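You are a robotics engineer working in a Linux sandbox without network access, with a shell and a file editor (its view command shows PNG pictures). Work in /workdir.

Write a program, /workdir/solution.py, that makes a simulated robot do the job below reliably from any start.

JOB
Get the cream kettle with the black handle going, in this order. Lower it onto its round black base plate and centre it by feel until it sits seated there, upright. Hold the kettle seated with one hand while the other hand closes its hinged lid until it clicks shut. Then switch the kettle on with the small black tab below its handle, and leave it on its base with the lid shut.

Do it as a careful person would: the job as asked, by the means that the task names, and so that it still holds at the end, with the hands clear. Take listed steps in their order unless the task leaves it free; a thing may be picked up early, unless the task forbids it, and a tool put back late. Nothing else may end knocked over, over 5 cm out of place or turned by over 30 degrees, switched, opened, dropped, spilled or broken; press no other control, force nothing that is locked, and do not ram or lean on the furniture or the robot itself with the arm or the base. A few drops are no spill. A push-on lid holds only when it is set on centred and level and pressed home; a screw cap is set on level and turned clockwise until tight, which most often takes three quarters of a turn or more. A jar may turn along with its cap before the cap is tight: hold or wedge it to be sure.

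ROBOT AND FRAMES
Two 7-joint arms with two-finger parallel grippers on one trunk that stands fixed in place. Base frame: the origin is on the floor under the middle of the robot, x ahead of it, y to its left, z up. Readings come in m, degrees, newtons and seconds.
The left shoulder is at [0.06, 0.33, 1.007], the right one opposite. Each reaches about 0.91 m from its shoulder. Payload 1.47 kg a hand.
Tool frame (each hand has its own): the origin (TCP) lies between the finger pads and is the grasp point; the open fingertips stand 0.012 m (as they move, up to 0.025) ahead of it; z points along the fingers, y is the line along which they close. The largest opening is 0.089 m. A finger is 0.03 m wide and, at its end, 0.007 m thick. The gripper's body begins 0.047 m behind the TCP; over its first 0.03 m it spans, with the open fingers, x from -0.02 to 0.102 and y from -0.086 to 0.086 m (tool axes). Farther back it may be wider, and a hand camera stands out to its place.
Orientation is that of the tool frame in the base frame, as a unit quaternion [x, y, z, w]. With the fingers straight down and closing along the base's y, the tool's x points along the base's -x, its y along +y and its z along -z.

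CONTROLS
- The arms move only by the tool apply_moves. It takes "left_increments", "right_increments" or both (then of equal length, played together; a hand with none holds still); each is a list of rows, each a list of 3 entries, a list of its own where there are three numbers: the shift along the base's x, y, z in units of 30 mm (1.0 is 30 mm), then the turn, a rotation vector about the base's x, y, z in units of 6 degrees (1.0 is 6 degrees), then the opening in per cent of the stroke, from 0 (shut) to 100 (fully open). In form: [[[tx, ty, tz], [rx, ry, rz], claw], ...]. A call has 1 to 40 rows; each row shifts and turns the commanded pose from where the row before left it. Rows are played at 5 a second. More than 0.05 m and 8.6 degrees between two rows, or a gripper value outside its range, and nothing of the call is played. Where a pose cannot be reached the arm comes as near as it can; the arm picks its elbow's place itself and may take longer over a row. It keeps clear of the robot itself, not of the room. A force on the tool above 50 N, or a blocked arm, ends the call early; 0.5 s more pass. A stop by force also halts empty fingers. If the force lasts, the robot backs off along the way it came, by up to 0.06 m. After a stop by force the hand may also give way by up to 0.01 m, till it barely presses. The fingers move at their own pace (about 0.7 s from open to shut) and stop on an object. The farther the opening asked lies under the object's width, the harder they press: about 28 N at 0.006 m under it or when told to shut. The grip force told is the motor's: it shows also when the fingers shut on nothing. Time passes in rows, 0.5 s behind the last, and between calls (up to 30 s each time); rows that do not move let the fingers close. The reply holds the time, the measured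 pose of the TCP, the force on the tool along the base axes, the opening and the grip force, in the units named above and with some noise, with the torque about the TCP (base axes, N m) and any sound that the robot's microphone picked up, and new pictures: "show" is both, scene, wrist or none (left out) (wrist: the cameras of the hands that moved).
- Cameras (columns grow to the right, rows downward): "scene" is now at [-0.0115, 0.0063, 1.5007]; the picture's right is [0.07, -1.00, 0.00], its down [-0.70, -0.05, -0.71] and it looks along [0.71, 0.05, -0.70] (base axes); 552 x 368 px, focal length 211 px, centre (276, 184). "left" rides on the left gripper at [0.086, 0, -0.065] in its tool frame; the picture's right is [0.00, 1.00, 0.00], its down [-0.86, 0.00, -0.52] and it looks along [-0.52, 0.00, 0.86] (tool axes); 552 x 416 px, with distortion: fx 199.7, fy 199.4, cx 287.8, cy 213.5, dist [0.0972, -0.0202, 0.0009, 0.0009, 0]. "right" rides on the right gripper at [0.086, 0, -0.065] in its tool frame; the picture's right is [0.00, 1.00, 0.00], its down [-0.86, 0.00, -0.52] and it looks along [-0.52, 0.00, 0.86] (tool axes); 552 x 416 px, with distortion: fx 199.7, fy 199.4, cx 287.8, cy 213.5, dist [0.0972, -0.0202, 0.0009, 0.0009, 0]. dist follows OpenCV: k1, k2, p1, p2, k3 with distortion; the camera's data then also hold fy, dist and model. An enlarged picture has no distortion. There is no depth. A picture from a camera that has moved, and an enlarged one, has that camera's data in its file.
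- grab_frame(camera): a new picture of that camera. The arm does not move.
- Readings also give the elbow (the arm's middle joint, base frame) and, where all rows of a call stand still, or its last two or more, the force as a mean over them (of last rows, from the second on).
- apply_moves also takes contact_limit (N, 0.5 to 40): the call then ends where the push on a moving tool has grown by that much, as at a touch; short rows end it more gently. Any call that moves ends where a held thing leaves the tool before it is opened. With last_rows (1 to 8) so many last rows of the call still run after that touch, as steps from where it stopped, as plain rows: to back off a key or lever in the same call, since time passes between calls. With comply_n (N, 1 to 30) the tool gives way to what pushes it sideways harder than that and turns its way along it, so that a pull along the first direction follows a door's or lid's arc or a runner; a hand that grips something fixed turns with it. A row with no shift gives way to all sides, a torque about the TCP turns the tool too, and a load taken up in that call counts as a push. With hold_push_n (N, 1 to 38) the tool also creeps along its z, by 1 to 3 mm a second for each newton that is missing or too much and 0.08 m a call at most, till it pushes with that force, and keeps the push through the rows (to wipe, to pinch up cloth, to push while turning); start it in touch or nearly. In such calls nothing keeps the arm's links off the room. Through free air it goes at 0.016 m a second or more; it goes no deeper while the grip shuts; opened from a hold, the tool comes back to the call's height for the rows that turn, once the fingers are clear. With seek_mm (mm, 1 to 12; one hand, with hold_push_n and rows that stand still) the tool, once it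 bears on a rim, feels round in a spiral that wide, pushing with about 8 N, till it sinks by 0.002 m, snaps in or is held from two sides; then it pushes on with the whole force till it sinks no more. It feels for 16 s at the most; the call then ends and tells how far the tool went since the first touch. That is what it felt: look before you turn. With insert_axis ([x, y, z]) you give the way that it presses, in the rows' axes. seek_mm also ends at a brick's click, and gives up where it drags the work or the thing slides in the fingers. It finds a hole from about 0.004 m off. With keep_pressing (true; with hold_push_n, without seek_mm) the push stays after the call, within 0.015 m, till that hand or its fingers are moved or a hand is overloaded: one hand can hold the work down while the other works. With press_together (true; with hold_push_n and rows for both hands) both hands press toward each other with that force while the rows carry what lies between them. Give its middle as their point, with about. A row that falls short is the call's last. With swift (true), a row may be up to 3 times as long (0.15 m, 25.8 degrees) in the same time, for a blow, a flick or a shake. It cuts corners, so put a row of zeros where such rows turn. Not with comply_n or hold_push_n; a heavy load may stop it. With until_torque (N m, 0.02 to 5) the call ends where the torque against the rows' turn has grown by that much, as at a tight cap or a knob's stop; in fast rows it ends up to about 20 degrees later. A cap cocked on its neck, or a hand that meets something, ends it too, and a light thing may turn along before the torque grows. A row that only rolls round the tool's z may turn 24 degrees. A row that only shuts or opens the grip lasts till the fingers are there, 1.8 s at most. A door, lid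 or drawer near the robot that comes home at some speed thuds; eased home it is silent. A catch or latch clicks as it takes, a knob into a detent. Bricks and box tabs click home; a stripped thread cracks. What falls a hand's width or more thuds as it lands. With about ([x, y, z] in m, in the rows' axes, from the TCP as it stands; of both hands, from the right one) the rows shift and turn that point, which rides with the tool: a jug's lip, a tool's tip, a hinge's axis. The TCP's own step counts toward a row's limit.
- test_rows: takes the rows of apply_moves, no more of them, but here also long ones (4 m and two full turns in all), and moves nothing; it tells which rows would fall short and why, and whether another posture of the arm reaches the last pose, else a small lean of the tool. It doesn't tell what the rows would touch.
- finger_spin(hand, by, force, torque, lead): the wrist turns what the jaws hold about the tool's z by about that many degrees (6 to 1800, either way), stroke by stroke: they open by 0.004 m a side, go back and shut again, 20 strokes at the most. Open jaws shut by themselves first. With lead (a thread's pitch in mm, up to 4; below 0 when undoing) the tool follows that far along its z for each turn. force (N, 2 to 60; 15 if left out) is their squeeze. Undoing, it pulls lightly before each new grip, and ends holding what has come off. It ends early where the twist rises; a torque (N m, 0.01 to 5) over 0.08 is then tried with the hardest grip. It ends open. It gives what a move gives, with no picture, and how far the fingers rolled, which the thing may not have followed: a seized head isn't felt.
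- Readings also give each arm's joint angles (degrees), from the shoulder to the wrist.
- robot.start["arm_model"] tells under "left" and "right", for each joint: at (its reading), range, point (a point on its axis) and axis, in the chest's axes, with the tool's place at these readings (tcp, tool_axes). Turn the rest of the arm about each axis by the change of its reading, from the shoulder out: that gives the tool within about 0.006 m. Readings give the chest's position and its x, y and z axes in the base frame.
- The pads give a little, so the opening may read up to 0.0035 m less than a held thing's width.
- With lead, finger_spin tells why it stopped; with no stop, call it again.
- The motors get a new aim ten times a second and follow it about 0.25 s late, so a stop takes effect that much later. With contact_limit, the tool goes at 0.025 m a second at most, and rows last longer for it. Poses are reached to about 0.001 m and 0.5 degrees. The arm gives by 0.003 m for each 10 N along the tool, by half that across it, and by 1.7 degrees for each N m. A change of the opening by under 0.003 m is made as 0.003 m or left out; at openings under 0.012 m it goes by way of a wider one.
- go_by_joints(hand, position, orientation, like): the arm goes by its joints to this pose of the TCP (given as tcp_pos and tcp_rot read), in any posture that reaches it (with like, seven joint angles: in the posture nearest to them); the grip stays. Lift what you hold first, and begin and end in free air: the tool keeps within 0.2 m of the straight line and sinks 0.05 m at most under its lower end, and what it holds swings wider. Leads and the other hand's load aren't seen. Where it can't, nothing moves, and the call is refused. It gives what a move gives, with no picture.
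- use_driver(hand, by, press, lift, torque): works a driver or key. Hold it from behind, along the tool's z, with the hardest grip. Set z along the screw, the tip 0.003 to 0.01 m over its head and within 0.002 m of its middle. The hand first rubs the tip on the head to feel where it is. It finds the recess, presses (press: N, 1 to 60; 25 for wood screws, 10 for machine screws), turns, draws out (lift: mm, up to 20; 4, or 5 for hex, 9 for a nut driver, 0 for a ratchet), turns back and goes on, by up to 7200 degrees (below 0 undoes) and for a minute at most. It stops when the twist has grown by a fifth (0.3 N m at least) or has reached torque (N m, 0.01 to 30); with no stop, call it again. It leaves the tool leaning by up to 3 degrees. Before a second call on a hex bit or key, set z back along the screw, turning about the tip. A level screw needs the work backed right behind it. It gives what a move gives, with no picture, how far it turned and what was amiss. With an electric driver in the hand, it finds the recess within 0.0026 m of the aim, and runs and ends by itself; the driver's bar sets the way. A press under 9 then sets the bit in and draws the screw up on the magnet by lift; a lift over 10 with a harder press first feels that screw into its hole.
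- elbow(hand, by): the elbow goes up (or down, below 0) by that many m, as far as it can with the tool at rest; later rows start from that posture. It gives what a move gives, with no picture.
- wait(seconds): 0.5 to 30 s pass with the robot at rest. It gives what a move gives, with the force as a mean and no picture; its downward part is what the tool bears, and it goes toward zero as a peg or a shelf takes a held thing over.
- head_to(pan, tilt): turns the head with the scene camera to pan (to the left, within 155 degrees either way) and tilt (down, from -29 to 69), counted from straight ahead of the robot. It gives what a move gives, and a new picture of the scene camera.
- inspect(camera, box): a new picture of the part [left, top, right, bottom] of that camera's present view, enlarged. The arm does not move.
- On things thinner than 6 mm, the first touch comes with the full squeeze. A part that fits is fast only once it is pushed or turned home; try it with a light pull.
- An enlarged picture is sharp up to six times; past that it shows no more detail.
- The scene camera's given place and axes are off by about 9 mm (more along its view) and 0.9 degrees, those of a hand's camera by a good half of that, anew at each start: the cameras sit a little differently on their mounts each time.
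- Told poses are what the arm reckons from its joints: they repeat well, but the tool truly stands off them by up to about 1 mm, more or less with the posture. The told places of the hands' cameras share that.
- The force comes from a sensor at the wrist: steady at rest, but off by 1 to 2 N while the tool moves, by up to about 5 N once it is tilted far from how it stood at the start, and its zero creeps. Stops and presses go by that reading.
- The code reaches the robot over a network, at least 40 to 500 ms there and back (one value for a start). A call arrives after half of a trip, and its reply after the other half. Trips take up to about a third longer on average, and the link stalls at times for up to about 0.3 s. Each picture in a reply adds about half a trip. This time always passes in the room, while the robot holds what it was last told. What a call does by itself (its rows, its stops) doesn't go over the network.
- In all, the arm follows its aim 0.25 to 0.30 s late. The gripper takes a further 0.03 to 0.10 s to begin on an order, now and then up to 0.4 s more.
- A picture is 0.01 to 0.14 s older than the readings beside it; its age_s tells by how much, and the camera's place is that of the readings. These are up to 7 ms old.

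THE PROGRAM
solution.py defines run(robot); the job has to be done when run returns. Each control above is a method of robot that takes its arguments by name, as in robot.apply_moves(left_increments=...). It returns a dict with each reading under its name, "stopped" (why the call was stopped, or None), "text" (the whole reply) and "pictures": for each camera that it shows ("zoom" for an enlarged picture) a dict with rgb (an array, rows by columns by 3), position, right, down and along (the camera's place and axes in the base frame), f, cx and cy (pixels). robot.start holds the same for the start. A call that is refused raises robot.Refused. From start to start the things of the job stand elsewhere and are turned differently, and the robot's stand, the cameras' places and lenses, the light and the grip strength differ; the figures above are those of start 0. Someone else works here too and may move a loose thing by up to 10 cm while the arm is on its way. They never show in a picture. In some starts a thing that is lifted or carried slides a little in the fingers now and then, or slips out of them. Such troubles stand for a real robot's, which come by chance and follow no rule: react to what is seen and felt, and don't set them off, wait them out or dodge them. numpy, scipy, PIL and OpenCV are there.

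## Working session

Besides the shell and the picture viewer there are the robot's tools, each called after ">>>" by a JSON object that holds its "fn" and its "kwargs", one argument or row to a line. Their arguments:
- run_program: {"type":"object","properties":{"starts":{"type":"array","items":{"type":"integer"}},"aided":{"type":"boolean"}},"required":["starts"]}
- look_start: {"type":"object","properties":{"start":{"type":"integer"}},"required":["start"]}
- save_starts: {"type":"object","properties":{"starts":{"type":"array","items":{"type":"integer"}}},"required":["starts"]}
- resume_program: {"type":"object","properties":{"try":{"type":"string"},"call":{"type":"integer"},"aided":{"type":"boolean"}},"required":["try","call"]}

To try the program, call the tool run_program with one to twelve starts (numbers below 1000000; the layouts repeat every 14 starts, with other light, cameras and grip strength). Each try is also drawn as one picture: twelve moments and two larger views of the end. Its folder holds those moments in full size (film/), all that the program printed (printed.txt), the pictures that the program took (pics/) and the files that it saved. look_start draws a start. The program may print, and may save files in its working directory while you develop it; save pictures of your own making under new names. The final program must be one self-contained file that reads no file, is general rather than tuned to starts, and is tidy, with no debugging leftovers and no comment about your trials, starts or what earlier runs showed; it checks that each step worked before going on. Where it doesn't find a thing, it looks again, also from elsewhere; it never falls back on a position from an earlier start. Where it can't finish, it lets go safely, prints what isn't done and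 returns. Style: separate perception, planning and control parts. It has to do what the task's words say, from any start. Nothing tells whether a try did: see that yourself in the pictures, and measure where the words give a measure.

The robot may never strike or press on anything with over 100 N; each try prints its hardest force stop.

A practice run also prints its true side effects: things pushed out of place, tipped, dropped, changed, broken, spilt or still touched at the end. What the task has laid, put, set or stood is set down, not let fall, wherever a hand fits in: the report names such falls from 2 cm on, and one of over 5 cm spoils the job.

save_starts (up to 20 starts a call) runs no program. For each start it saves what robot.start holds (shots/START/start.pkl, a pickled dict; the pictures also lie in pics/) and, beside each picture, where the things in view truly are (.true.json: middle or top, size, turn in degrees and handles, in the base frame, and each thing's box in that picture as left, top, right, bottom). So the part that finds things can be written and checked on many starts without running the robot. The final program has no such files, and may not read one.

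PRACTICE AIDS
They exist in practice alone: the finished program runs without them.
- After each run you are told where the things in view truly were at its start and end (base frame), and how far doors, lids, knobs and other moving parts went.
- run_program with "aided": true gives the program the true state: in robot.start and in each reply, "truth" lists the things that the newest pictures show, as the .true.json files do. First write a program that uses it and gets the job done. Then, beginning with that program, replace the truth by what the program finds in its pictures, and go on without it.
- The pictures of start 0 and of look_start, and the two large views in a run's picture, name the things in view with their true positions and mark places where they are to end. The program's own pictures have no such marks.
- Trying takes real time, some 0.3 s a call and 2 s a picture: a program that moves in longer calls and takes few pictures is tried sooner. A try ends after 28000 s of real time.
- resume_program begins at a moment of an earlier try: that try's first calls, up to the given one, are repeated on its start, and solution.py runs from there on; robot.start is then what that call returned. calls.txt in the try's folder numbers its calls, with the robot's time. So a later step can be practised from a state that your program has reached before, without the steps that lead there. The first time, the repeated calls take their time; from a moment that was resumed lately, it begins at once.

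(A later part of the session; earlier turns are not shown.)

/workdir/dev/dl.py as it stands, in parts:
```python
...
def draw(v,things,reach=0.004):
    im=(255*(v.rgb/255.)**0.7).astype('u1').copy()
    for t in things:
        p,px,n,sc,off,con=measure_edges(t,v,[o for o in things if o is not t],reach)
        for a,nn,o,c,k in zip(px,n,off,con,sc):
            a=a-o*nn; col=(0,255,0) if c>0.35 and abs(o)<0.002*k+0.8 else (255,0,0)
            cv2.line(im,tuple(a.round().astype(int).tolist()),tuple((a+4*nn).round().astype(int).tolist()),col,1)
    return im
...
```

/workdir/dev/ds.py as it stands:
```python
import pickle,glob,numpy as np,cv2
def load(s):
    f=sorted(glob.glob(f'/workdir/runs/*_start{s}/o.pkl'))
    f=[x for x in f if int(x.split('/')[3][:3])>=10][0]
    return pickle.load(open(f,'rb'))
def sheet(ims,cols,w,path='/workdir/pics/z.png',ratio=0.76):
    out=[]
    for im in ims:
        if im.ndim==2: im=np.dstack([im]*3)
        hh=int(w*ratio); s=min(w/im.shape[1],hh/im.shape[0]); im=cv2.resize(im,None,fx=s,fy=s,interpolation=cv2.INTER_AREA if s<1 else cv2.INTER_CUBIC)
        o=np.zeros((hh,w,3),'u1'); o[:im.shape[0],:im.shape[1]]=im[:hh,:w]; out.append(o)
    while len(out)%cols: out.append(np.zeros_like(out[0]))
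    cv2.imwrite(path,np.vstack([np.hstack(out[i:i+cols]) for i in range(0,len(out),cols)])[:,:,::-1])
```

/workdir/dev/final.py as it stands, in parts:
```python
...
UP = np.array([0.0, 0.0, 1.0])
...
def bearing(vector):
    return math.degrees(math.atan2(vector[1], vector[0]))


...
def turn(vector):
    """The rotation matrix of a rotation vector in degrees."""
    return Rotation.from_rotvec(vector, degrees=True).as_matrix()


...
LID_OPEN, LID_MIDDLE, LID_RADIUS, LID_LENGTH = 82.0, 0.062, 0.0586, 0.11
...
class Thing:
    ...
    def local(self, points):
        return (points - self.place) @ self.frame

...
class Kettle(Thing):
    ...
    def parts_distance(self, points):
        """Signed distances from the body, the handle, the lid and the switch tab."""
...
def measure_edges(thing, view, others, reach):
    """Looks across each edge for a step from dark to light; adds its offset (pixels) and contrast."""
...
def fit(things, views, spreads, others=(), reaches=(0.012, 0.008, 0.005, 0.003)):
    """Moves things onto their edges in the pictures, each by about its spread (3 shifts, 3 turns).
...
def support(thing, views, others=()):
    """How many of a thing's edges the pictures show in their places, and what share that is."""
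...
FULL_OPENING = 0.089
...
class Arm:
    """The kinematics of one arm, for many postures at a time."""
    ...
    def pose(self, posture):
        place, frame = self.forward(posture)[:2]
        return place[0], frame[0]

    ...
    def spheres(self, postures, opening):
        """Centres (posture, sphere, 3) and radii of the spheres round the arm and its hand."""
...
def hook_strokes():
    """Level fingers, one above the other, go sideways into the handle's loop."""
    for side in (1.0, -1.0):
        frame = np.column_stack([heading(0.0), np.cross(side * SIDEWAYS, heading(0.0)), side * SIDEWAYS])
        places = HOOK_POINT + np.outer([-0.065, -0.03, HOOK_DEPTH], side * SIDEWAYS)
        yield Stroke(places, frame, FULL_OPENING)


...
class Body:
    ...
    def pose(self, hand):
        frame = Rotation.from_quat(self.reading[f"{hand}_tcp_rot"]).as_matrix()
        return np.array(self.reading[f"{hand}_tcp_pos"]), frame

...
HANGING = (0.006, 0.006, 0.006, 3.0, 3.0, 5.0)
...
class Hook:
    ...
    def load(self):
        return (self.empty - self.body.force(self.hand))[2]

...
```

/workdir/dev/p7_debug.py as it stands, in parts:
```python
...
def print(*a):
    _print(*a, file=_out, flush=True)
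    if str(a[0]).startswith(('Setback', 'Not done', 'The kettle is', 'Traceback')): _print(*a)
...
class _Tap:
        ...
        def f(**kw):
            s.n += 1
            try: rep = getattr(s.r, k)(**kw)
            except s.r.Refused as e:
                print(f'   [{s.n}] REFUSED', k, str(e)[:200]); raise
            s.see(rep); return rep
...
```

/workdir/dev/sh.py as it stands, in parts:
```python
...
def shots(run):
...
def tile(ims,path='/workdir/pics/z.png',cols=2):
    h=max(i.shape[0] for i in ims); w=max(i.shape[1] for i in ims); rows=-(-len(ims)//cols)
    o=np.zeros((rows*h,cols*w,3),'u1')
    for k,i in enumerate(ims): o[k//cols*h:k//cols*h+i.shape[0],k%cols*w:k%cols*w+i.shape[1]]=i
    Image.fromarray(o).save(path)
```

>>> {"fn": "run_program", "kwargs": {
  "starts": [15,17],
  "aided": true
}}

```text
start 15: the program ran to its end; ended at 139 s after 66 calls; force stops 0; side effects: kettle is still touched; kettle lid is still touched; picture: runs/018_start15/film.png
truly, at the start (base frame, m): kettle middle [0.56, -0.17, 0.958], turned -43.0 degrees; kettle base top [0.622, -0.51, 0.877], turned 54.0 degrees; kettle lid middle [0.577, -0.185, 1.116], turned to 82.0 degrees (shut 0.0, open 82.0); kettle switch middle [0.512, -0.257, 0.882], turned to 0.0 degrees (shut 0.0, open 14.0); coffee machine lid middle [0.451, -0.691, 1.166], turned to -0.0 degrees (shut 0.0, open 100.0); coffee machine middle [0.447, -0.687, 1.007], turned -135.0 degrees; coffee jug middle [0.404, -0.644, 0.966], turned 135.0 degrees; coffee machine switch middle [0.323, -0.645, 0.878], turned to -7.0 degrees (shut -7.0, open 7.0); tea towel middle [0.218, -0.53, 0.863], its own corners [[0.086, -0.554, 0.861], [0.09, -0.559, 0.863], [0.095, -0.553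, 0.864], [0.094, -0.549, 0.866]], 27% lying open; kettle base middle [0.622, -0.51, 0.871], turned 54.0 degrees
truly, at the end (base frame, m): kettle middle [0.458, -0.284, 0.996], turned 48.0 degrees; kettle base top [0.622, -0.51, 0.877], turned 54.0 degrees; kettle lid middle [0.476, -0.264, 1.154], turned to 82.0 degrees (shut 0.0, open 82.0); kettle switch middle [0.544, -0.333, 0.919], turned to 0.0 degrees (shut 0.0, open 14.0); microwave power dial middle [0.733, -0.059, 1.054], turned to 180.0 degrees (shut 0.0, open 180.0); microwave timer dial middle [0.733, -0.059, 0.957], turned to 0.0 degrees (shut 0.0, open 300.0); kettle base middle [0.622, -0.51, 0.871], turned 54.0 degrees; coffee jug middle [0.404, -0.644, 0.966], turned 135.0 degrees; tea towel middle [0.218, -0.53, 0.863], its own corners [[0.086, -0.554, 0.861], [0.09, -0.559, 0.863], [0.095, -0.553, 0.864], [0.094, -0.549, 0.866]], 27% lying open; mug middle [0.871, -0.401, 0.907], turned -135.0 degrees
truly, parts that move: kettle lid turns from 0 (shut) to 82 (open) degrees: 82 at the start, 81.8 to 82 on the way, 82 at the end; kettle switch turns from 0 (shut) to 14 (open) degrees: 0 at the start, 0 to 0 on the way, 0 at the end; coffee machine lid turns from 0 (shut) to 100 (open) degrees: -0 at the start, -0 to -0 on the way, -0 at the end; coffee machine switch turns from -7 (shut) to 7 (open) degrees: -7 at the start, -7 to -7 on the way, -7 at the end; microwave power dial turns from 0 (shut) to 180 (open) degrees: 180 at the start, 180 to 180 on the way, 180 at the end; microwave timer dial turns from 0 (shut) to 300 (open) degrees: 0 at the start, 0 to 0 on the way, 0 at the end; microwave door turns from 0 (shut) to 100 (open) degrees: 0 at the start, 0 to 0 on the way, 0 at the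 end; microwave turntable turns from 0 (shut) to 90 (open) degrees: 0 at the start, 0 to 0 on the way, 0 at the end

start 17: the program ran to its end; ended at 154 s after 65 calls; force stops 0; side effects: kettle is still touched; picture: runs/018_start17/film.png
truly, at the start (base frame, m): kettle middle [0.484, -0.044, 0.958], turned 6.0 degrees; kettle base top [0.666, 0.26, 0.877], turned 102.0 degrees; kettle lid middle [0.506, -0.041, 1.116], turned to 82.0 degrees (shut 0.0, open 82.0); kettle switch middle [0.519, -0.137, 0.882], turned to 0.0 degrees (shut 0.0, open 14.0); microwave power dial middle [0.511, 0.426, 1.054], turned to 180.0 degrees (shut 0.0, open 180.0)
truly, at the end (base frame, m): kettle middle [0.397, 0.093, 0.991], turned -86.0 degrees; kettle lid middle [0.401, 0.072, 1.15], turned to 81.9 degrees (shut 0.0, open 82.0); kettle switch middle [0.302, 0.063, 0.917], turned to 0.0 degrees (shut 0.0, open 14.0); tea towel middle [0.478, -0.271, 0.863], its own corners [[0.402, -0.381, 0.861], [0.409, -0.382, 0.863], [0.408, -0.374, 0.864], [0.405, -0.372, 0.866]], 27% lying open; kettle base middle [0.666, 0.26, 0.871], turned 102.0 degrees; coffee jug middle [0.691, -0.22, 0.966], turned 180.0 degrees; microwave power dial middle [0.511, 0.426, 1.054], turned to 180.0 degrees (shut 0.0, open 180.0); coffee machine switch middle [0.635, -0.278, 0.878], turned to -7.0 degrees (shut -7.0, open 7.0)
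truly, parts that move: kettle lid turns from 0 (shut) to 82 (open) degrees: 82 at the start, 81.8 to 82 on the way, 81.9 at the end; kettle switch turns from 0 (shut) to 14 (open) degrees: 0 at the start, 0 to 0 on the way, 0 at the end; microwave power dial turns from 0 (shut) to 180 (open) degrees: 180 at the start, 180 to 180 on the way, 180 at the end; coffee machine lid turns from 0 (shut) to 100 (open) degrees: -0 at the start, -0 to -0 on the way, -0 at the end; microwave timer dial turns from 0 (shut) to 300 (open) degrees: 0 at the start, 0 to 0 on the way, 0 at the end; coffee machine switch turns from -7 (shut) to 7 (open) degrees: -7 at the start, -7 to -7 on the way, -7 at the end
```

```bash
cd /workdir && for s in 15 17; do sed -n '/next_carry/,$p' runs/018_start$s/log.txt | grep -v "^         [lr] " | cut -c1-260; done
```

```text
[38 t65] next_carry right m 24 -> [ 480.  -360.   859.9] 140 (6s)
[38 t65] go left [   0.  -35.    0.   75.    0.  110. -135.] off 1 
[43 t100] go right [ 46.  11. -63. 145. 118.  85. -59.] off 3 
[46 t101] see_kettle  K [ 538.2 -147.5  859. ] yaw -43.5 tilt 0.1 B [ 624.5 -511.4  857.7] | errK [ 1.2  1.1 -1. ] -0.5 tilt 0 errB [ 2.5 -1.4 -2.3] true off [-85.  361.5   0. ] lid 82.0 sw 0.0 sup K171/0.93 
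[48 t107] enter F [0. 0. 0.] T [-0.03, 0.0, -0.22] q [ 46.  18. -52. 137. 130.  80. -57.] gap 0.7 
[54 t119] see_kettle  K [ 541.1 -145.4  899.3] yaw -45.3 tilt 1.5 B [ 624.5 -511.4  857.7] | errK [0.4 3.3 0.3] -0.3 tilt 1 errB [ 2.5 -1.4 -2.3] true off [-81.3 361.3  39. ] lid 81.8 sw 0.0 sup K125/0.86 
[54 t119] lift F [ -0.1  -0.2 -13.9] T [-0.56, -0.86, -0.21] q [ 48.  10. -52. 136. 126.  72. -52.] gap 3.7 
0 dt 2.2 K [ 538. -148.  899.] -43 plan [ 53.  11. -58. 136. 126.  74. -54.] pred [ 47.  11. -53. 135. 124.  74. -49.] real [ 46.  11. -52. 135. 124.  75. -51.] gap [-0.6 -0.3 -2. ] F [ -0.4   1.2 -13.4] m 69
     every row is in reach
1 dt 4.0 K [ 512. -185.  899.] -23 plan [ 40.  26. -57. 124. 110. 101. -46.] pred [ 35.  25. -52. 123. 107. 100. -41.] real [ 35.  25. -53. 123. 108. 101. -43.] gap [ 0.2  0.  -1.5] F [ -0.3   1.1 -13.3] m 71
     every row is in reach
2 dt 4.0 K [ 487. -221.  899.] -2 plan [ 28.  38. -53. 109. 100. 122. -45.] pred [ 24.  37. -49. 107.  97. 122. -40.] real [ 23.  37. -48. 107.  97. 121. -42.] gap [ 0.4  0.1 -1.6] F [  0.1   1.1 -12.9] m 57
     every row is in reach
3 dt 4.0 K [ 462. -257.  899.] 18 plan [ 20.  46. -50.  92.  90. 139. -48.] pred [ 17.  45. -45.  90.  86. 137. -43.] real [ 17.  46. -45.  90.  87. 138. -45.] gap [ 1.5 -0.5 -1.7] F [  0.3   1.  -12.8] m 63
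     every row is in reach
4 dt 4.1 K [ 436. -294.  899.] 39 plan [ 18.  53. -48.  78.  76. 152. -57.] pred [ 15.  52. -43.  76.  73. 150. -51.] real [ 14.  52. -43.  76.  74. 151. -53.] gap [ 0.5 -1.2 -1.4] F [  0.8   0.8 -12.1] m 48
     every row is in reach
   [66] STOP stopped in row 5 (right hand): the force on the tool changed by as much as was asked; the commanded pose now lies on the row's line, as far along as the tool got
5 dt 2.0 K [ 411. -330.  899.] 60 plan [ 20.  55. -47.  70.  52. 160. -78.] pred [ 17.  54. -40.  69.  49. 158. -71.] real [ 14.  54. -41.  72.  68. 153. -56.] gap [41.4 14.3 -2.9] F [  2.    3.2 -12.7] m 44
     every row is in reach
ne 1729, in _g
    _glide(self, hand, poses, **kw)
    ~~~~~~^^^^^^^^^^^^^^^^^^^^^^^^^
  File "solution.py", line 1179, in glide
    raise Trouble(f"the {hand} hand was stopped: {stopped}")
<run_path>.Trouble: the right hand was stopped: stopped in row 5 (right hand): the force on the tool changed by as much as was asked; the commanded pose now lies on the row's line, as far along as the tool got

[34 t66] next_carry left m 25 -> [480.  180.  858.4] -160 (9s)
[34 t66] go right [   0.  -35.    0.   75.    0.  110. -135.] off 1 
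[38 t103] go left [  9.  20.  -0. 124. 102.  81. -55.] off 0 
[41 t104] see_kettle  K [453.1 -48.7 858.8] yaw 5.9 tilt 0.1 B [669.7 259.8 857.7] | errK [ 0.4 -1.4 -1.2] -0.1 tilt 0 errB [ 3.7 -0.2 -2.3] true off [-213.3 -307.3    0. ] lid 82.0 sw 0.0 sup K132/0.80 
[43 t112] enter F [0. 0. 0.] T [0.03, -0.03, 0.05] q [ 15.  24.   5. 117. 109.  73. -55.] gap 0.5 
[49 t124] see_kettle  K [454.3 -49.5 899.5] yaw 6.1 tilt 0.6 B [669.7 259.8 857.7] | errK [-1.5 -2.6  0.5] -0.9 tilt 1 errB [ 3.7 -0.2 -2.3] true off [-210.3 -306.8   39. ] lid 81.8 sw 0.0 sup K107/0.74 
[49 t124] lift F [ -0.2  -0.1 -13.5] T [-0.03, -1.04, 0.08] q [ 14.  20.   5. 118. 109.  72. -48.] gap 3.4 
0 dt 3.6 K [454. -49. 897.] 6 plan [ 15.  20.   4. 118. 108.  72. -50.] pred [ 14.  20.   5. 118. 108.  72. -45.] real [ 14.  20.   5. 118. 109.  72. -48.] gap [-0.7 -0.4 -2.5] F [ -0.7  -0.4 -13. ] m 91
     every row is in reach
1 dt 4.0 K [444. -20. 897.] -9 plan [ 13.  27.   3. 108.  94.  84. -45.] pred [ 12.  26.   4. 108.  93.  84. -40.] real [ 12.  27.   4. 108.  94.  84. -42.] gap [ 0.2 -0.2 -2.4] F [ -0.7  -0.4 -12.8] m 72
     every row is in reach
2 dt 3.9 K [435.   8. 897.] -25 plan [ 12.  34.   3.  96.  82.  97. -41.] pred [ 11.  34.   4.  97.  81.  97. -36.] real [ 11.  34.   4.  97.  82.  97. -38.] gap [-0.5 -0.4 -2.3] F [ -1.   -0.6 -12.8] m 70
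     every row is in reach
3 dt 4.0 K [425.  37. 897.] -40 plan [ 11.  41.   4.  85.  72. 109. -38.] pred [ 11.  41.   5.  85.  72. 109. -33.] real [ 10.  41.   6.  85.  72. 108. -35.] gap [-1.2 -0.4 -2. ] F [ -1.2  -0.3 -12.9] m 72
     every row is in reach
4 dt 3.9 K [416.  65. 897.] -55 plan [ 12.  48.   6.  73.  64. 121. -37.] pred [ 11.  48.   7.  73.  63. 121. -32.] real [ 11.  48.   8.  74.  63. 120. -34.] gap [-0.5 -0.2 -2.3] F [ -1.3  -0.2 -12.7] m 73
     every row is in reach
5 dt 4.1 K [407.  94. 897.] -71 plan [ 14.  53.   8.  64.  56. 132. -38.] pred [ 13.  53.   9.  64.  55. 132. -32.] real [ 13.  54.  10.  65.  55. 131. -34.] gap [-0.2 -0.7 -2.1] F [ -1.3  -0.  -12.7] m 77
     every row is in reach
6 dt 3.9 K [397. 123. 897.] -86 plan [ 17.  55.   9.  60.  46. 142. -42.] pred [ 16.  55.  11.  60.  45. 142. -37.] real [ 15.  55.  12.  61.  45. 141. -38.] gap [-0.7 -0.6 -2.1] F [ -1.6  -0.  -12.6] m 68
     every row is in reach
   [65] STOP stopped in row 4 (left hand): the force on the tool changed by as much as was asked; the commanded pose now lies on the row's line, as far along as the tool got
7 dt 2.0 K [388. 151. 897.] -101 plan [ 20.  53.  11.  62.  31. 149. -53.] pred [ 19.  53.  14.  62.  30. 148. -47.] real [ 16.  56.  13.  61.  43. 142. -41.] gap [ 27.4 -30.7  -4.6] F [ -1.8  -0.5 -12.3] m 66
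     every row is in reach
line 1729, in _g
    _glide(self, hand, poses, **kw)
    ~~~~~~^^^^^^^^^^^^^^^^^^^^^^^^^
  File "solution.py", line 1179, in glide
    raise Trouble(f"the {hand} hand was stopped: {stopped}")
<run_path>.Trouble: the left hand was stopped: stopped in row 4 (left hand): the force on the tool changed by as much as was asked; the commanded pose now lies on the row's line, as far along as the tool got
```

```bash
cd /workdir/dev && cat > t24.py <<'E'
import pickle, numpy as np
from final import *
st = pickle.load(open('../runs/017_start15/shots.pkl','rb'))['start']
hooks = list(hook_strokes())
for hand, q, yaw in (('right',[14,54,-41,72,68,153,-56],48),('right',[14,52,-43,76,74,151,-53],39),('left',[16,56,13,61,43,142,-41],-86),('left',[15,55,12,61,45,141,-38],-86)):
    arm = Arm(st, hand); p, f = arm.pose(np.array(q,float))
    s = max(hooks, key=lambda s: (turn(UP*yaw)@s.frame)[:,2]@f[:,2])
    yaw = bearing(f[:,0])
    k = Kettle(p - turn(UP*yaw)@s.places[-1], turn(UP*yaw))
    c, r = arm.spheres(np.array([q],float), FULL_OPENING)
    print(hand, round(yaw), k.place.round(3))
    for part, d in k.parts_distance(c[0]).items(): print('  ', part, (1000*(d-r)).round())
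E
python t24.py
```

```text
right 47 [ 0.434 -0.307  0.893]
   body [236. 207. 158. 125.  52.  -7.  -0.   6.   2.  26.  62. 118. 121. 121.
 128.  91.  61.  32.  38.  16.  24.  13.   7.  18.   6.  88.  96.   6.
  32.  -2.  -1.   0.  20.  16.  16.]
   handle [940. 905. 920. 945. 930. 915. 925. 940. 950. 952. 952. 954. 166. 169.
 173. 132.  99.  67.  66.  40.  39.  24.  25.  23.  72.  67.  50.  24.
  24.   2.  -3.   3.   2.  -2.   2.]
   lid [395. 312. 236. 188. 105.  38.  -4. -19.  -8.  30.  88. 154. 132. 148.
 169. 138. 111. 107.  79. 102.  63.  80. 109.  52.  87. 130. 134. 155.
  32. 139. 128. 125.  29.  39.  42.]
   tab [385. 354. 320. 310. 259. 210. 194. 178. 166. 149. 126. 130. 137. 111.
  98.  71.  50.  28.  64.  32.  78.  69.  41.  99.  62.  95. 114.  26.
 147.  39.  61.  79. 139. 135. 142.]
right 40 [ 0.438 -0.301  0.902]
   body [242. 211. 164. 132.  59.   0.  -1.   4.   0.  26.  63. 118. 119. 120.
 128.  91.  61.  32.  37.  16.  23.  12.   7.  17.   6.  88.  96.   8.
  30.  -1.   0.   1.  18.  15.  15.]
   handle [940. 905. 920. 945. 930. 915. 925. 940. 950. 952. 952. 954. 166. 169.
 173. 132.  99.  66.  66.  40.  40.  24.  25.  24.  73.  67.  50.  23.
  25.   1.  -3.   3.   3.  -2.   2.]
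   lid [411. 329. 253. 206. 125.  58.  15.  -4.   4.  37.  94. 158. 134. 149.
 170. 138. 112. 107.  79. 103.  63.  80. 109.  52.  88. 130. 133. 156.
  31. 140. 128. 125.  28.  38.  41.]
   tab [387. 354. 320. 311. 262. 214. 195. 178. 165. 148. 123. 125. 134. 109.
  98.  71.  49.  28.  63.  32.  77.  68.  41.  98.  60.  96. 115.  28.
 147.  40.  62.  80. 138. 134. 141.]
left -88 [0.392 0.124 0.891]
   body [253. 224. 175. 142.  69.   5.  -9.   1.   8.  34.  68. 115. 115. 117.
 127.  90.  60.  37.  32.  23.  16.  12.  17.   8.   6.  88.  97.  29.
   9.  17.  14.  14.   0.   1.   3.]
   handle [940. 905. 920. 945. 930. 915. 925. 940. 950. 952. 952. 954. 945. 171.
 172. 132.  99.  67.  66.  40.  39.  24.  25.  24.  73.  67.  50.  26.
  22.   4.  -2.   2.   0.  -4.   3.]
   lid [395. 311. 243. 207. 139.  87.  66.  50.  51.  67. 115. 171. 140. 153.
 172. 140. 114.  81. 109.  64. 104.  81.  53. 110.  90. 130. 132.  31.
 157.  28.  38.  40. 140. 128. 125.]
   tab [284. 254. 236. 243. 208. 174. 196. 216. 223. 230. 233. 262. 266. 254.
 254. 216. 185. 164. 148. 148. 124. 122. 143. 106. 142. 183. 174. 180.
 101. 159. 142. 130.  83.  74.  60.]
left -85 [0.397 0.125 0.898]
   body [256. 227. 179. 147.  74.   8.  -7.   3.  10.  34.  68. 115. 115. 117.
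 128.  91.  61.  37.  32.  24.  16.  12.  18.   7.   6.  88.  96.  31.
   7.  19.  16.  16.  -1.  -0.   1.]
   handle [940. 905. 920. 945. 930. 915. 925. 940. 950. 952. 952. 954. 945. 170.
 172. 132.  99.  66.  67.  39.  40.  24.  24.  25.  73.  67.  50.  25.
  24.   3.  -2.   2.   1.  -3.   3.]
   lid [404. 320. 252. 216. 148.  96.  72.  55.  55.  68. 115. 170. 138. 151.
 170. 138. 112.  79. 107.  63. 103.  80.  52. 109.  87. 130. 133.  31.
 156.  29.  38.  41. 139. 128. 125.]
   tab [293. 262. 242. 248. 211. 177. 199. 218. 225. 231. 234. 262. 266. 255.
 255. 217. 186. 165. 149. 149. 124. 123. 144. 106. 144. 183. 173. 181.
 102. 159. 142. 131.  83.  74.  59.]
```

View /workdir/runs/018_start17/film.png

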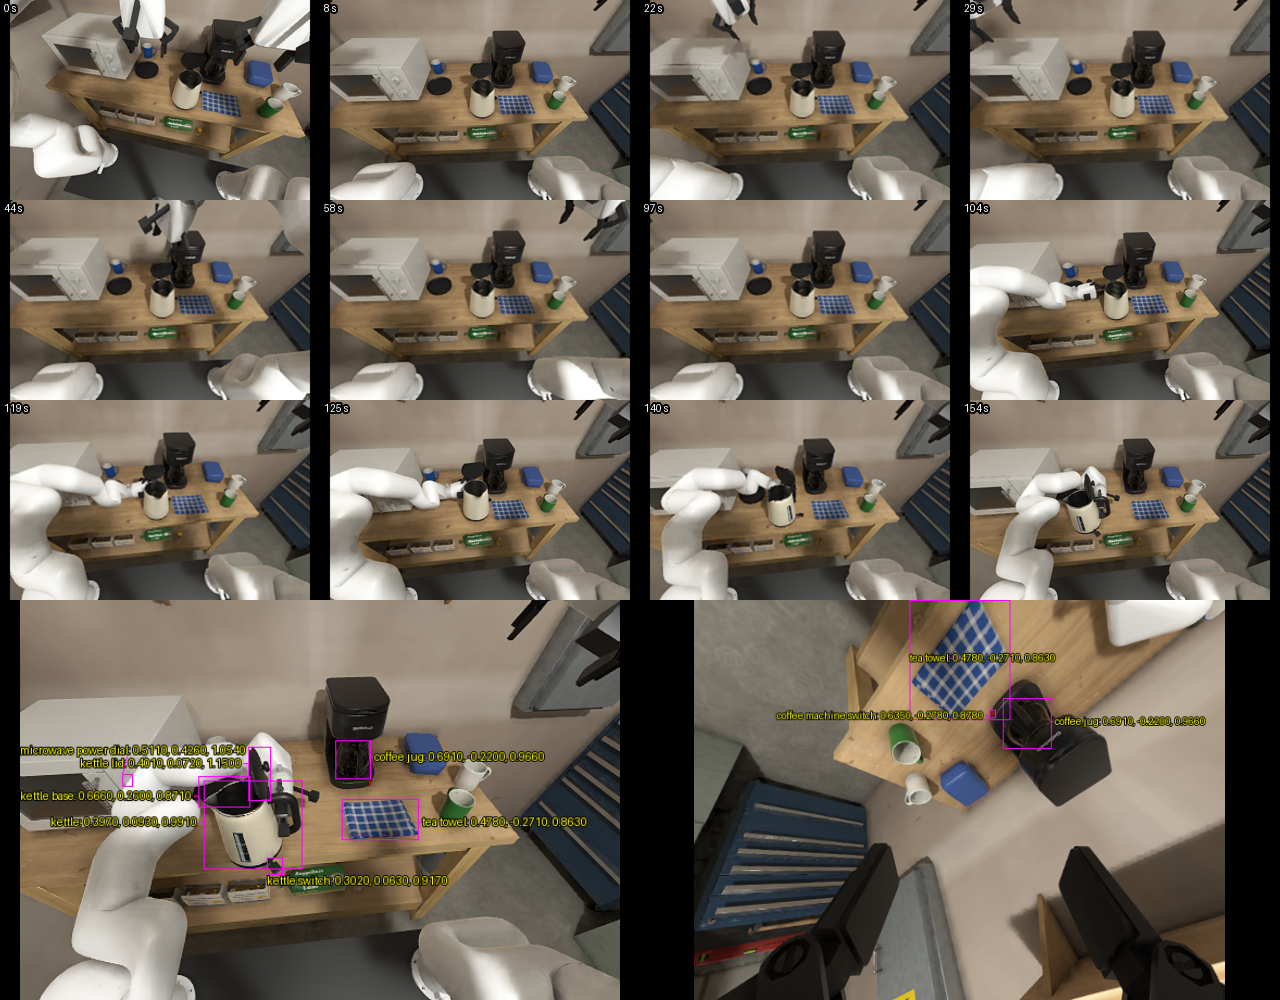

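```bash
cd /workdir/dev && cat sh.py t23.py; cat all12.sh; cat t12.py
```

```text
exec(open('dl.py').read())
from PIL import Image
def shots(run):
    D=pickle.load(open(glob.glob(f'/workdir/runs/{run}*/shots.pkl')[0],'rb')); arms={a:Arm(D['start'],a) for a in HANDS}; out=[]
    for S in D['shots']:
        bl=[arms[h].balls(*S['q'][h]) for h in HANDS]; V=[]
        for cam,pic in S['views']:
            v=View(cam,pic,S['mounts'],bl); v.rgb=pic['rgb']; V.append(v)
        n=len(V)//2
        out.append(dict(n=S['n'],whole=V[:n],close=V[n:],K=Kettle(*S['K']),B=Base(S['B']),true=S['true']))
    return out
def tile(ims,path='/workdir/pics/z.png',cols=2):
    h=max(i.shape[0] for i in ims); w=max(i.shape[1] for i in ims); rows=-(-len(ims)//cols)
    o=np.zeros((rows*h,cols*w,3),'u1')
    for k,i in enumerate(ims): o[k//cols*h:k//cols*h+i.shape[0],k%cols*w:k%cols*w+i.shape[1]]=i
    Image.fromarray(o).save(path)
exec(open('sh.py').read())
print([round(1000*(pickle.load(open(f'/tmp/room{s}.pkl','rb'))[0].height-0.86),1) for s in range(14)])
ims=[]
for run in ('014_start4','016_start4','016_start12','016_start7','016_start8'):
    S=[s for s in shots(run) if len(s['close'])==3 and s['true'][0][2]<0.8775]
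    for s in S:
        ax,yaw,tilt,bb=s['true']; out=[]
        for dz,zs in ((0,0.0002),(-0.003,0.0002),(0.003,0.0002)):
            K=Kettle(np.r_[s['K'].place[:2],0.876+dz],turn(UP*s['K'].yaw)); B=Base(np.r_[s['B'].place[:2],0.86+dz])
            (K,B),sv=fit([K,B],s['close'],[(0.006,0.006,zs,.1,.1,5),(0.005,0.005,zs,.1,.1,0)])
            out.append(1000*((K.place-B.place)-(ax-bb))[:2])
            if dz==0: e=1000*(K.place-ax),1000*(B.place-bb); keep=(K,B,sv)
        print(run,s['n'],'true',1000*(ax-bb)[:2],'err',*out,'K,B',*e)
    K,B,sv=keep; ims+=[draw(v,[K,B]) for v in sv if support(B,[v],[K])[0]>12][:1]
tile(ims,cols=3)
export OMP_NUM_THREADS=1 OPENBLAS_NUM_THREADS=1; (python3 t12.py 0 1 2 3 4 5 6 > a.txt 2>&1 &  python3 t12.py 7 8 9 10 11 12 13 > b.txt 2>&1; wait); cat a.txt b.txt
exec(open('dl.py').read())
for s in map(int,sys.argv[1:]):
    room,K,B,arms,m=pickle.load(open(f'/tmp/room{s}.pkl','rb')); t=time.time(); P=Planner(arms,room)
    print(s,'hooks',{k[0][0]+str(k[1]):round(o[0].margin*1000) for k,o in P.hook_options(K,B).items()})
    try:
        for leg in range(5):
            c=P.next_carry(K,B); r=P.route(c.hook.hand,PARK,c.hook.postures[0],0.036,[K,B,P.parked(OTHER[c.hook.hand])])
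            print('   carry',c.hook.hand,round(c.margin*1000),round(K.yaw),'->',round(c.goal.yaw),c.goal.place,c.hook.postures[0].round(),len(r),round(time.time()-t,1)); K=c.goal
            if K.place[2]>room.height+0.01: break
    except Trouble as e: print('   ',e,round(time.time()-t,1))
    print('   seats',' '.join(f"{round(k.kettle.yaw)}:{round(k.margin*1000)}"+''.join(a[0]+str(b) for a,b in k.hooks) for k in P.known_seats))
```

```bash
cd /workdir/dev && cat dl.py; cat > t25.py <<'E'
exec(open('sh.py').read())
S=shots('017_start15'); print([s['n'] for s in S])
ims=[]
for s in S:
    if s['n'] in (264,269):
        ax,yaw,tilt,bb=s['true']; K=Kettle(ax,turn(UP*yaw),lid=0.0)
        for v in s['close']: ims.append(draw(v,[K])); print(s['n'],v.camera,support(K,[v]))
        for lid in (0.0,LID_OPEN):
            (k,),sv=fit([replace(s['K'],lid=lid)],s['close'],[HANGING]); print('  ',lid,1000*(k.place-ax),k.yaw-yaw,k.tilt,support(k,sv))
tile(ims)
E
python t25.py
```

```text
from ds import *
import time,sys
np.set_printoptions(precision=2,suppress=True,linewidth=170)
for f in ('p0_head','p1_view','p2_things','p2b_map','p3_arm','p4_plan'): exec(open(f+'.py').read())
cal=pickle.load(open('cal.pkl','rb'))
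def scene(s):
    D=load(s); h,m=cal[s]; arms={a:Arm(D['start'],a) for a in HANDS}; views=[]; read=D['start']
    for x in D['data']:
        if 'left_joint angles' in x['read']: read=x['read']
        bl=[]
        for a in HANDS:
            c,r=arms[a].spheres(np.array(read[a+'_joint angles']),0.089); bl.append(Balls(c[0],r))
        v=View(x['cam'],x['pic'],m,bl); v.kind=x['kind']; v.rgb=x['pic']['rgb']; views.append(v)
    k=D['truth']['kettle']; psi=k['yaw']; ax=np.array(k['centre'])-0.0315*heading(psi); ax[2]=0.86
    b=np.array(D['truth']['kettle base']['top']); b[2]=0.86
    return views,Kettle(ax,turn(UP*psi)),Base(b),h
def draw(v,things,reach=0.004):
    im=(255*(v.rgb/255.)**0.7).astype('u1').copy()
    for t in things:
        p,px,n,sc,off,con=measure_edges(t,v,[o for o in things if o is not t],reach)
        for a,nn,o,c,k in zip(px,n,off,con,sc):
            a=a-o*nn; col=(0,255,0) if c>0.35 and abs(o)<0.002*k+0.8 else (255,0,0)
            cv2.line(im,tuple(a.round().astype(int).tolist()),tuple((a+4*nn).round().astype(int).tolist()),col,1)
    return im
import json,os
TRUE={0:(0.492,0.106,172,0.869,0.089),1:(0.56,-0.17,-43,0.622,-0.511),2:(0.508,-0.02,-86,0.677,0.271),3:(0.484,-0.044,6,0.666,0.26),4:(0.492,0.017,-84,0.586,0.257),5:(0.461,-0.041,-29,0.785,0.045),6:(0.518,0.121,95,0.725,0.07),7:(0.455,0.215,176,0.689,0.194),8:(0.464,0.151,108,0.691,-0.001),9:(0.437,0.028,-59,0.753,0.074),10:(0.397,0.073,-59,0.648,0.144),11:(0.496,0.174,81,0.799,0.039),12:(0.437,0.159,-79,0.748,0.076),13:(0.442,0.014,-65,0.743,0.02)}
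def truth(s):
    x,y,p,bx,by=TRUE[s]; return Kettle(np.array([x,y,0.86])-0.0315*heading(p),turn(UP*p)),Base(np.array([bx,by,0.86]))
def wviews(s):
    D=pickle.load(open(glob.glob(f'/workdir/runs/01[12]_start{s}/w.pkl')[0],'rb')); arms={a:Arm(D['start'],a) for a in HANDS}
    m={c:np.zeros(6) for c in('left','right','scene')}; V=[]
    for x in D['data']:
        v=View(x['cam'],x['pic'],m,[arms[a].balls(np.array(x['read'][a+'_joint angles']),0.089) for a in HANDS]); v.rgb=x['pic']['rgb']; V.append(v)
    return V,m,arms
def mapim(room,K,B,k=3):
    H=room.heights; im=cv2.applyColorMap((np.sqrt(np.clip(H,0,0.4)/0.4)*255).astype('u1'),cv2.COLORMAP_TURBO)[:,:,::-1]
    im=cv2.resize(im,None,fx=k,fy=k,interpolation=cv2.INTER_NEAREST).copy()
    def px(p): return (int((p[1]+1)*100*k+k/2),int((p[0]+.4)*100*k+k/2))
    cv2.circle(im,px(K.place),int(7.8*k),(255,255,255),1); cv2.line(im,px(K.place),px(K.point([.14,0,0])),(255,255,255)); cv2.circle(im,px(B.place),9*k,(255,255,255),1)
    return im[50*k:150*k,20*k:180*k][::-1,::-1]
[45, 53, 83, 85, 92, 100, 130, 132, 142, 144, 153, 161, 189, 191, 200, 208, 226, 264, 272, 300, 302, 310, 318]
264 scene (np.int64(21), np.float64(0.5675675675675675))
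264 right (np.int64(51), np.float64(0.7846153846153846))Traceback (most recent call last):
  File "/workdir/dev/t25.py", line 9, in <module>
    (k,),sv=fit([replace(s['K'],lid=lid)],s['close'],[HANGING]); print('  ',lid,1000*(k.place-ax),k.yaw-yaw,k.tilt,support(k,sv))
                                                      ^^^^^^^
NameError: name 'HANGING' is not defined
```

View /workdir/pics/z.png

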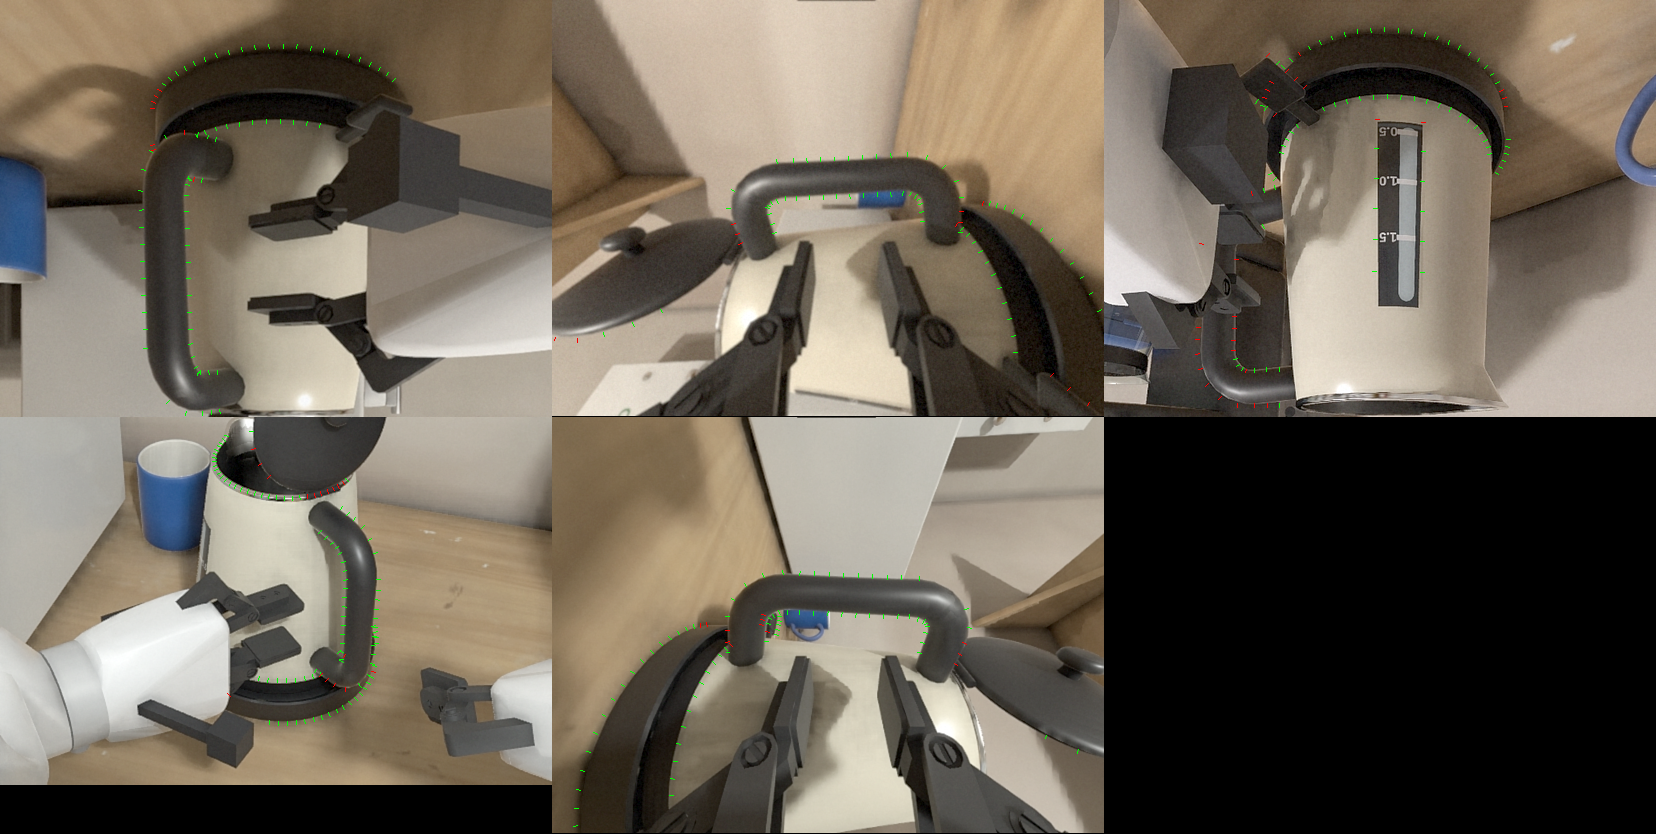

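```bash
cd /workdir/dev && sed -i "s/'p4_plan')/'p4_plan','p5_body','p6_job')/" dl.py && sed -i 's/(264,269)/(264,272)/' t25.py && python t25.py
```

```text
[45, 53, 83, 85, 92, 100, 130, 132, 142, 144, 153, 161, 189, 191, 200, 208, 226, 264, 272, 300, 302, 310, 318]
264 scene (np.int64(21), np.float64(0.5675675675675675))
264 right (np.int64(51), np.float64(0.7846153846153846))
   0.0 [ 1.02  0.57 -1.21] -0.5898802759538739 0.3027336128773295 (np.int64(80), np.float64(0.7692307692307693))
   82.0 [ 3.88 -3.49  0.71] 1.2414873108286102 0.6198569567103878 (np.int64(86), np.float64(0.581081081081081))
272 scene (np.int64(6), np.float64(0.46153846153846156))
272 right (np.int64(19), np.float64(0.4634146341463415))
   0.0 [-0.25 -1.68 -0.28] -0.8228689852019286 1.702368690912017 (np.int64(34), np.float64(0.6181818181818182))
   82.0 [ 4.44 -4.74  4.61] 2.9665500740180804 3.4123691557579683 (np.int64(44), np.float64(0.4583333333333333))
```

View /workdir/pics/z.png

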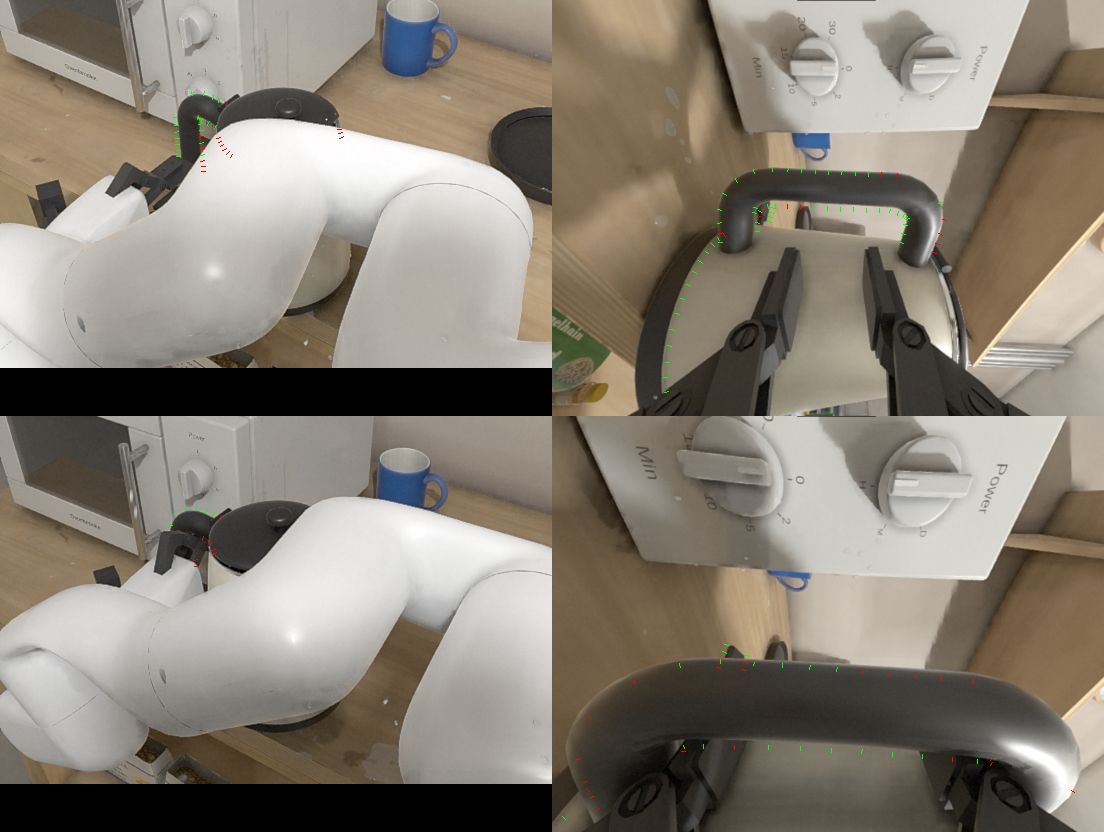

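```bash
cd /workdir/dev && cat > t26.py <<'E'
exec(open('sh.py').read())
for run in ('017_start15','017_start14','017_start16','017_start19','017_start20','016_start12','016_start7','016_start8'):
    for s in shots(run):
        ax,yaw,tilt,bb=s['true']
        if np.linalg.norm(ax-s['K'].place)>0.02 or len(s['close'])>2: continue
        lid = 0.0 if run=='017_start15' and s['n']>220 else s['K'].lid
        out=[]
        for l in (LID_OPEN,0.0):
            (k,),sv=fit([replace(s['K'],lid=l)],s['close'],[HANGING],[s['B']]); c,sh=support(k,sv,[s['B']]); 
            if l:
                n=m=0
                for v in sv:
                    p,px,nn,sc,off,con=measure_edges(k,v,[s['B']],0.005); top=k.local(p)[:,2]>0.215
                    n+=top.sum(); m+=((con>0.35)&(np.abs(off)<0.003*sc+0.8))[top].sum()
            out.append(f'{c:3d}/{sh:.2f} e{1000*np.linalg.norm(k.place-ax):.1f}')
        print(run,s['n'],len(s['close']),'lid',lid,*out,f'   {m}/{n}')
E
python t26.py
```

```text
017_start15 45 2 lid 82.0 171/0.93 e2.0 123/0.90 e2.2    13/13
017_start15 53 2 lid 82.0 127/0.85 e3.4  80/0.78 e3.7    13/13
017_start15 83 1 lid 82.0 107/0.96 e1.3  55/0.90 e2.0    13/14
017_start15 85 1 lid 82.0   0/0.00 e1.3   0/0.00 e1.3    0/0
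017_start15 92 2 lid 82.0 154/0.95 e0.9 103/0.92 e1.1    14/14
017_start15 100 2 lid 82.0 117/0.85 e4.0  67/0.74 e4.0    13/13
017_start15 130 1 lid 82.0 107/0.96 e1.5  52/0.88 e2.1    14/14
017_start15 132 1 lid 82.0   0/0.00 e1.5   0/0.00 e1.5    0/0
017_start15 142 1 lid 82.0 106/0.95 e1.5  55/0.92 e1.8    14/14
017_start15 144 1 lid 82.0   0/0.00 e1.5   0/0.00 e1.5    0/0
017_start15 153 2 lid 82.0 152/0.95 e1.0 103/0.94 e1.3    14/14
017_start15 161 2 lid 82.0 117/0.84 e4.1  67/0.74 e4.2    13/13
017_start15 189 1 lid 82.0 106/0.97 e1.3  55/0.90 e2.6    14/14
017_start15 191 1 lid 82.0   0/0.00 e1.3   0/0.00 e1.3    0/0
017_start15 200 2 lid 82.0 152/0.93 e0.9 100/0.90 e1.2    16/16
017_start15 208 2 lid 82.0 118/0.83 e3.5  69/0.75 e3.5    13/13
017_start15 264 2 lid 0.0  86/0.58 e5.3  80/0.77 e1.7    0/17
017_start15 272 2 lid 0.0  44/0.46 e8.0  34/0.62 e1.7    0/12
017_start15 300 1 lid 0.0  82/0.65 e1.8  81/0.93 e1.4    1/13
017_start15 302 1 lid 0.0   0/0.00 e1.8   0/0.00 e1.8    0/0
017_start15 310 2 lid 0.0  86/0.59 e8.6  79/0.76 e1.9    0/17
017_start15 318 2 lid 0.0  40/0.42 e10.8  34/0.62 e4.0    0/12
017_start14 42 2 lid 82.0 145/0.84 e2.3 139/0.87 e2.8    6/13
017_start14 50 2 lid 82.0  87/0.64 e3.6  82/0.66 e4.7    4/10
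017_start14 69 2 lid 82.0 153/0.88 e2.9 154/0.93 e3.3    2/13
017_start14 79 2 lid 82.0 144/0.88 e3.2 144/0.92 e3.5    3/13
017_start14 87 2 lid 82.0  90/0.70 e4.5  92/0.78 e4.5    3/10
017_start14 122 1 lid 82.0  90/0.85 e3.4  94/0.92 e3.7    1/10
017_start14 124 1 lid 82.0  18/0.75 e3.9  19/0.95 e3.6    2/6
017_start14 132 2 lid 82.0 144/0.88 e2.3 150/0.96 e2.7    3/14
017_start14 140 2 lid 82.0  88/0.70 e4.7  88/0.75 e4.8    5/10
017_start14 176 2 lid 82.0  74/0.73 e3.5  64/0.71 e2.3    4/7
017_start14 210 2 lid 82.0 106/0.75 e1.3  98/0.75 e1.1    4/7
017_start14 255 2 lid 0.0 130/0.71 e2.0 128/0.74 e1.2    1/7
017_start14 288 1 lid 0.0  93/0.73 e2.4  88/0.76 e3.2    1/7
017_start16 42 2 lid 82.0 150/0.82 e1.1 116/0.83 e1.2    16/19
017_start16 50 2 lid 82.0  77/0.68 e3.1  46/0.60 e2.5    10/14
017_start16 92 2 lid 82.0 114/0.82 e1.5  93/0.80 e1.3    5/7
017_start16 133 2 lid 0.0 139/0.76 e1.6 139/0.86 e1.7    0/7
017_start16 161 1 lid 0.0  99/0.70 e1.7  98/0.82 e1.9    0/7
017_start19 41 2 lid 82.0 159/0.90 e1.5 109/0.87 e1.8    14/18
017_start19 49 2 lid 82.0 112/0.79 e1.2  65/0.68 e1.0    13/13
017_start19 70 2 lid 82.0 182/0.85 e1.2 138/0.84 e1.4    18/19
017_start19 82 2 lid 82.0 100/0.73 e0.6  65/0.71 e0.6    18/19
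017_start19 90 2 lid 82.0  66/0.70 e2.8  35/0.61 e2.7    11/13
017_start19 130 1 lid 82.0 111/0.74 e3.3  70/0.65 e3.9    14/14
017_start19 132 1 lid 82.0  63/0.72 e4.1  38/0.60 e4.2    7/8
017_start19 140 2 lid 82.0  98/0.75 e0.9  70/0.78 e0.9    17/19
017_start19 148 2 lid 82.0  78/0.76 e2.8  44/0.70 e2.9    13/13
017_start19 187 2 lid 82.0  83/0.76 e3.6  67/0.74 e1.7    4/7
017_start19 220 2 lid 82.0 121/0.90 e1.9 101/0.89 e2.4    4/7
017_start19 261 2 lid 0.0 112/0.73 e3.5 110/0.81 e3.2    0/6
017_start19 294 1 lid 0.0  97/0.70 e3.4  94/0.79 e2.8    0/7
017_start20 44 2 lid 82.0 170/0.88 e4.1 135/0.88 e4.1    13/17
017_start20 52 2 lid 82.0 102/0.70 e3.8  68/0.66 e4.2    11/14
017_start20 91 2 lid 82.0 153/0.86 e0.9 143/0.86 e0.8    4/7
017_start20 131 2 lid 0.0 129/0.79 e3.7 123/0.80 e3.4    1/7
017_start20 162 1 lid 0.0  81/0.74 e2.6  76/0.75 e4.0    0/7
016_start12 44 2 lid 82.0 152/0.84 e1.1 132/0.86 e1.1    5/11
016_start12 52 2 lid 82.0 100/0.74 e3.8  80/0.71 e3.5    3/7
016_start12 101 2 lid 82.0  81/0.71 e1.3  67/0.68 e1.7    4/7
016_start12 140 2 lid 82.0 130/0.79 e4.0 115/0.80 e4.6    4/8
016_start12 177 2 lid 0.0 120/0.66 e2.7 118/0.70 e2.8    0/7
016_start7 43 2 lid 82.0 151/0.91 e2.3 141/0.92 e1.7    9/13
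016_start7 51 2 lid 82.0  96/0.77 e2.8  84/0.73 e2.3    5/9
016_start7 104 2 lid 82.0 102/0.86 e0.6  90/0.86 e1.0    5/8
016_start7 143 2 lid 0.0 135/0.74 e1.2 136/0.80 e2.1    0/8
016_start8 41 2 lid 82.0 156/0.87 e2.4 137/0.88 e2.6    6/9
016_start8 49 2 lid 82.0  99/0.79 e1.6  76/0.75 e1.4    3/7
016_start8 107 2 lid 82.0 150/0.78 e1.2 137/0.77 e1.0    6/8
016_start8 141 2 lid 0.0 118/0.76 e2.4 117/0.82 e2.1    0/8
```

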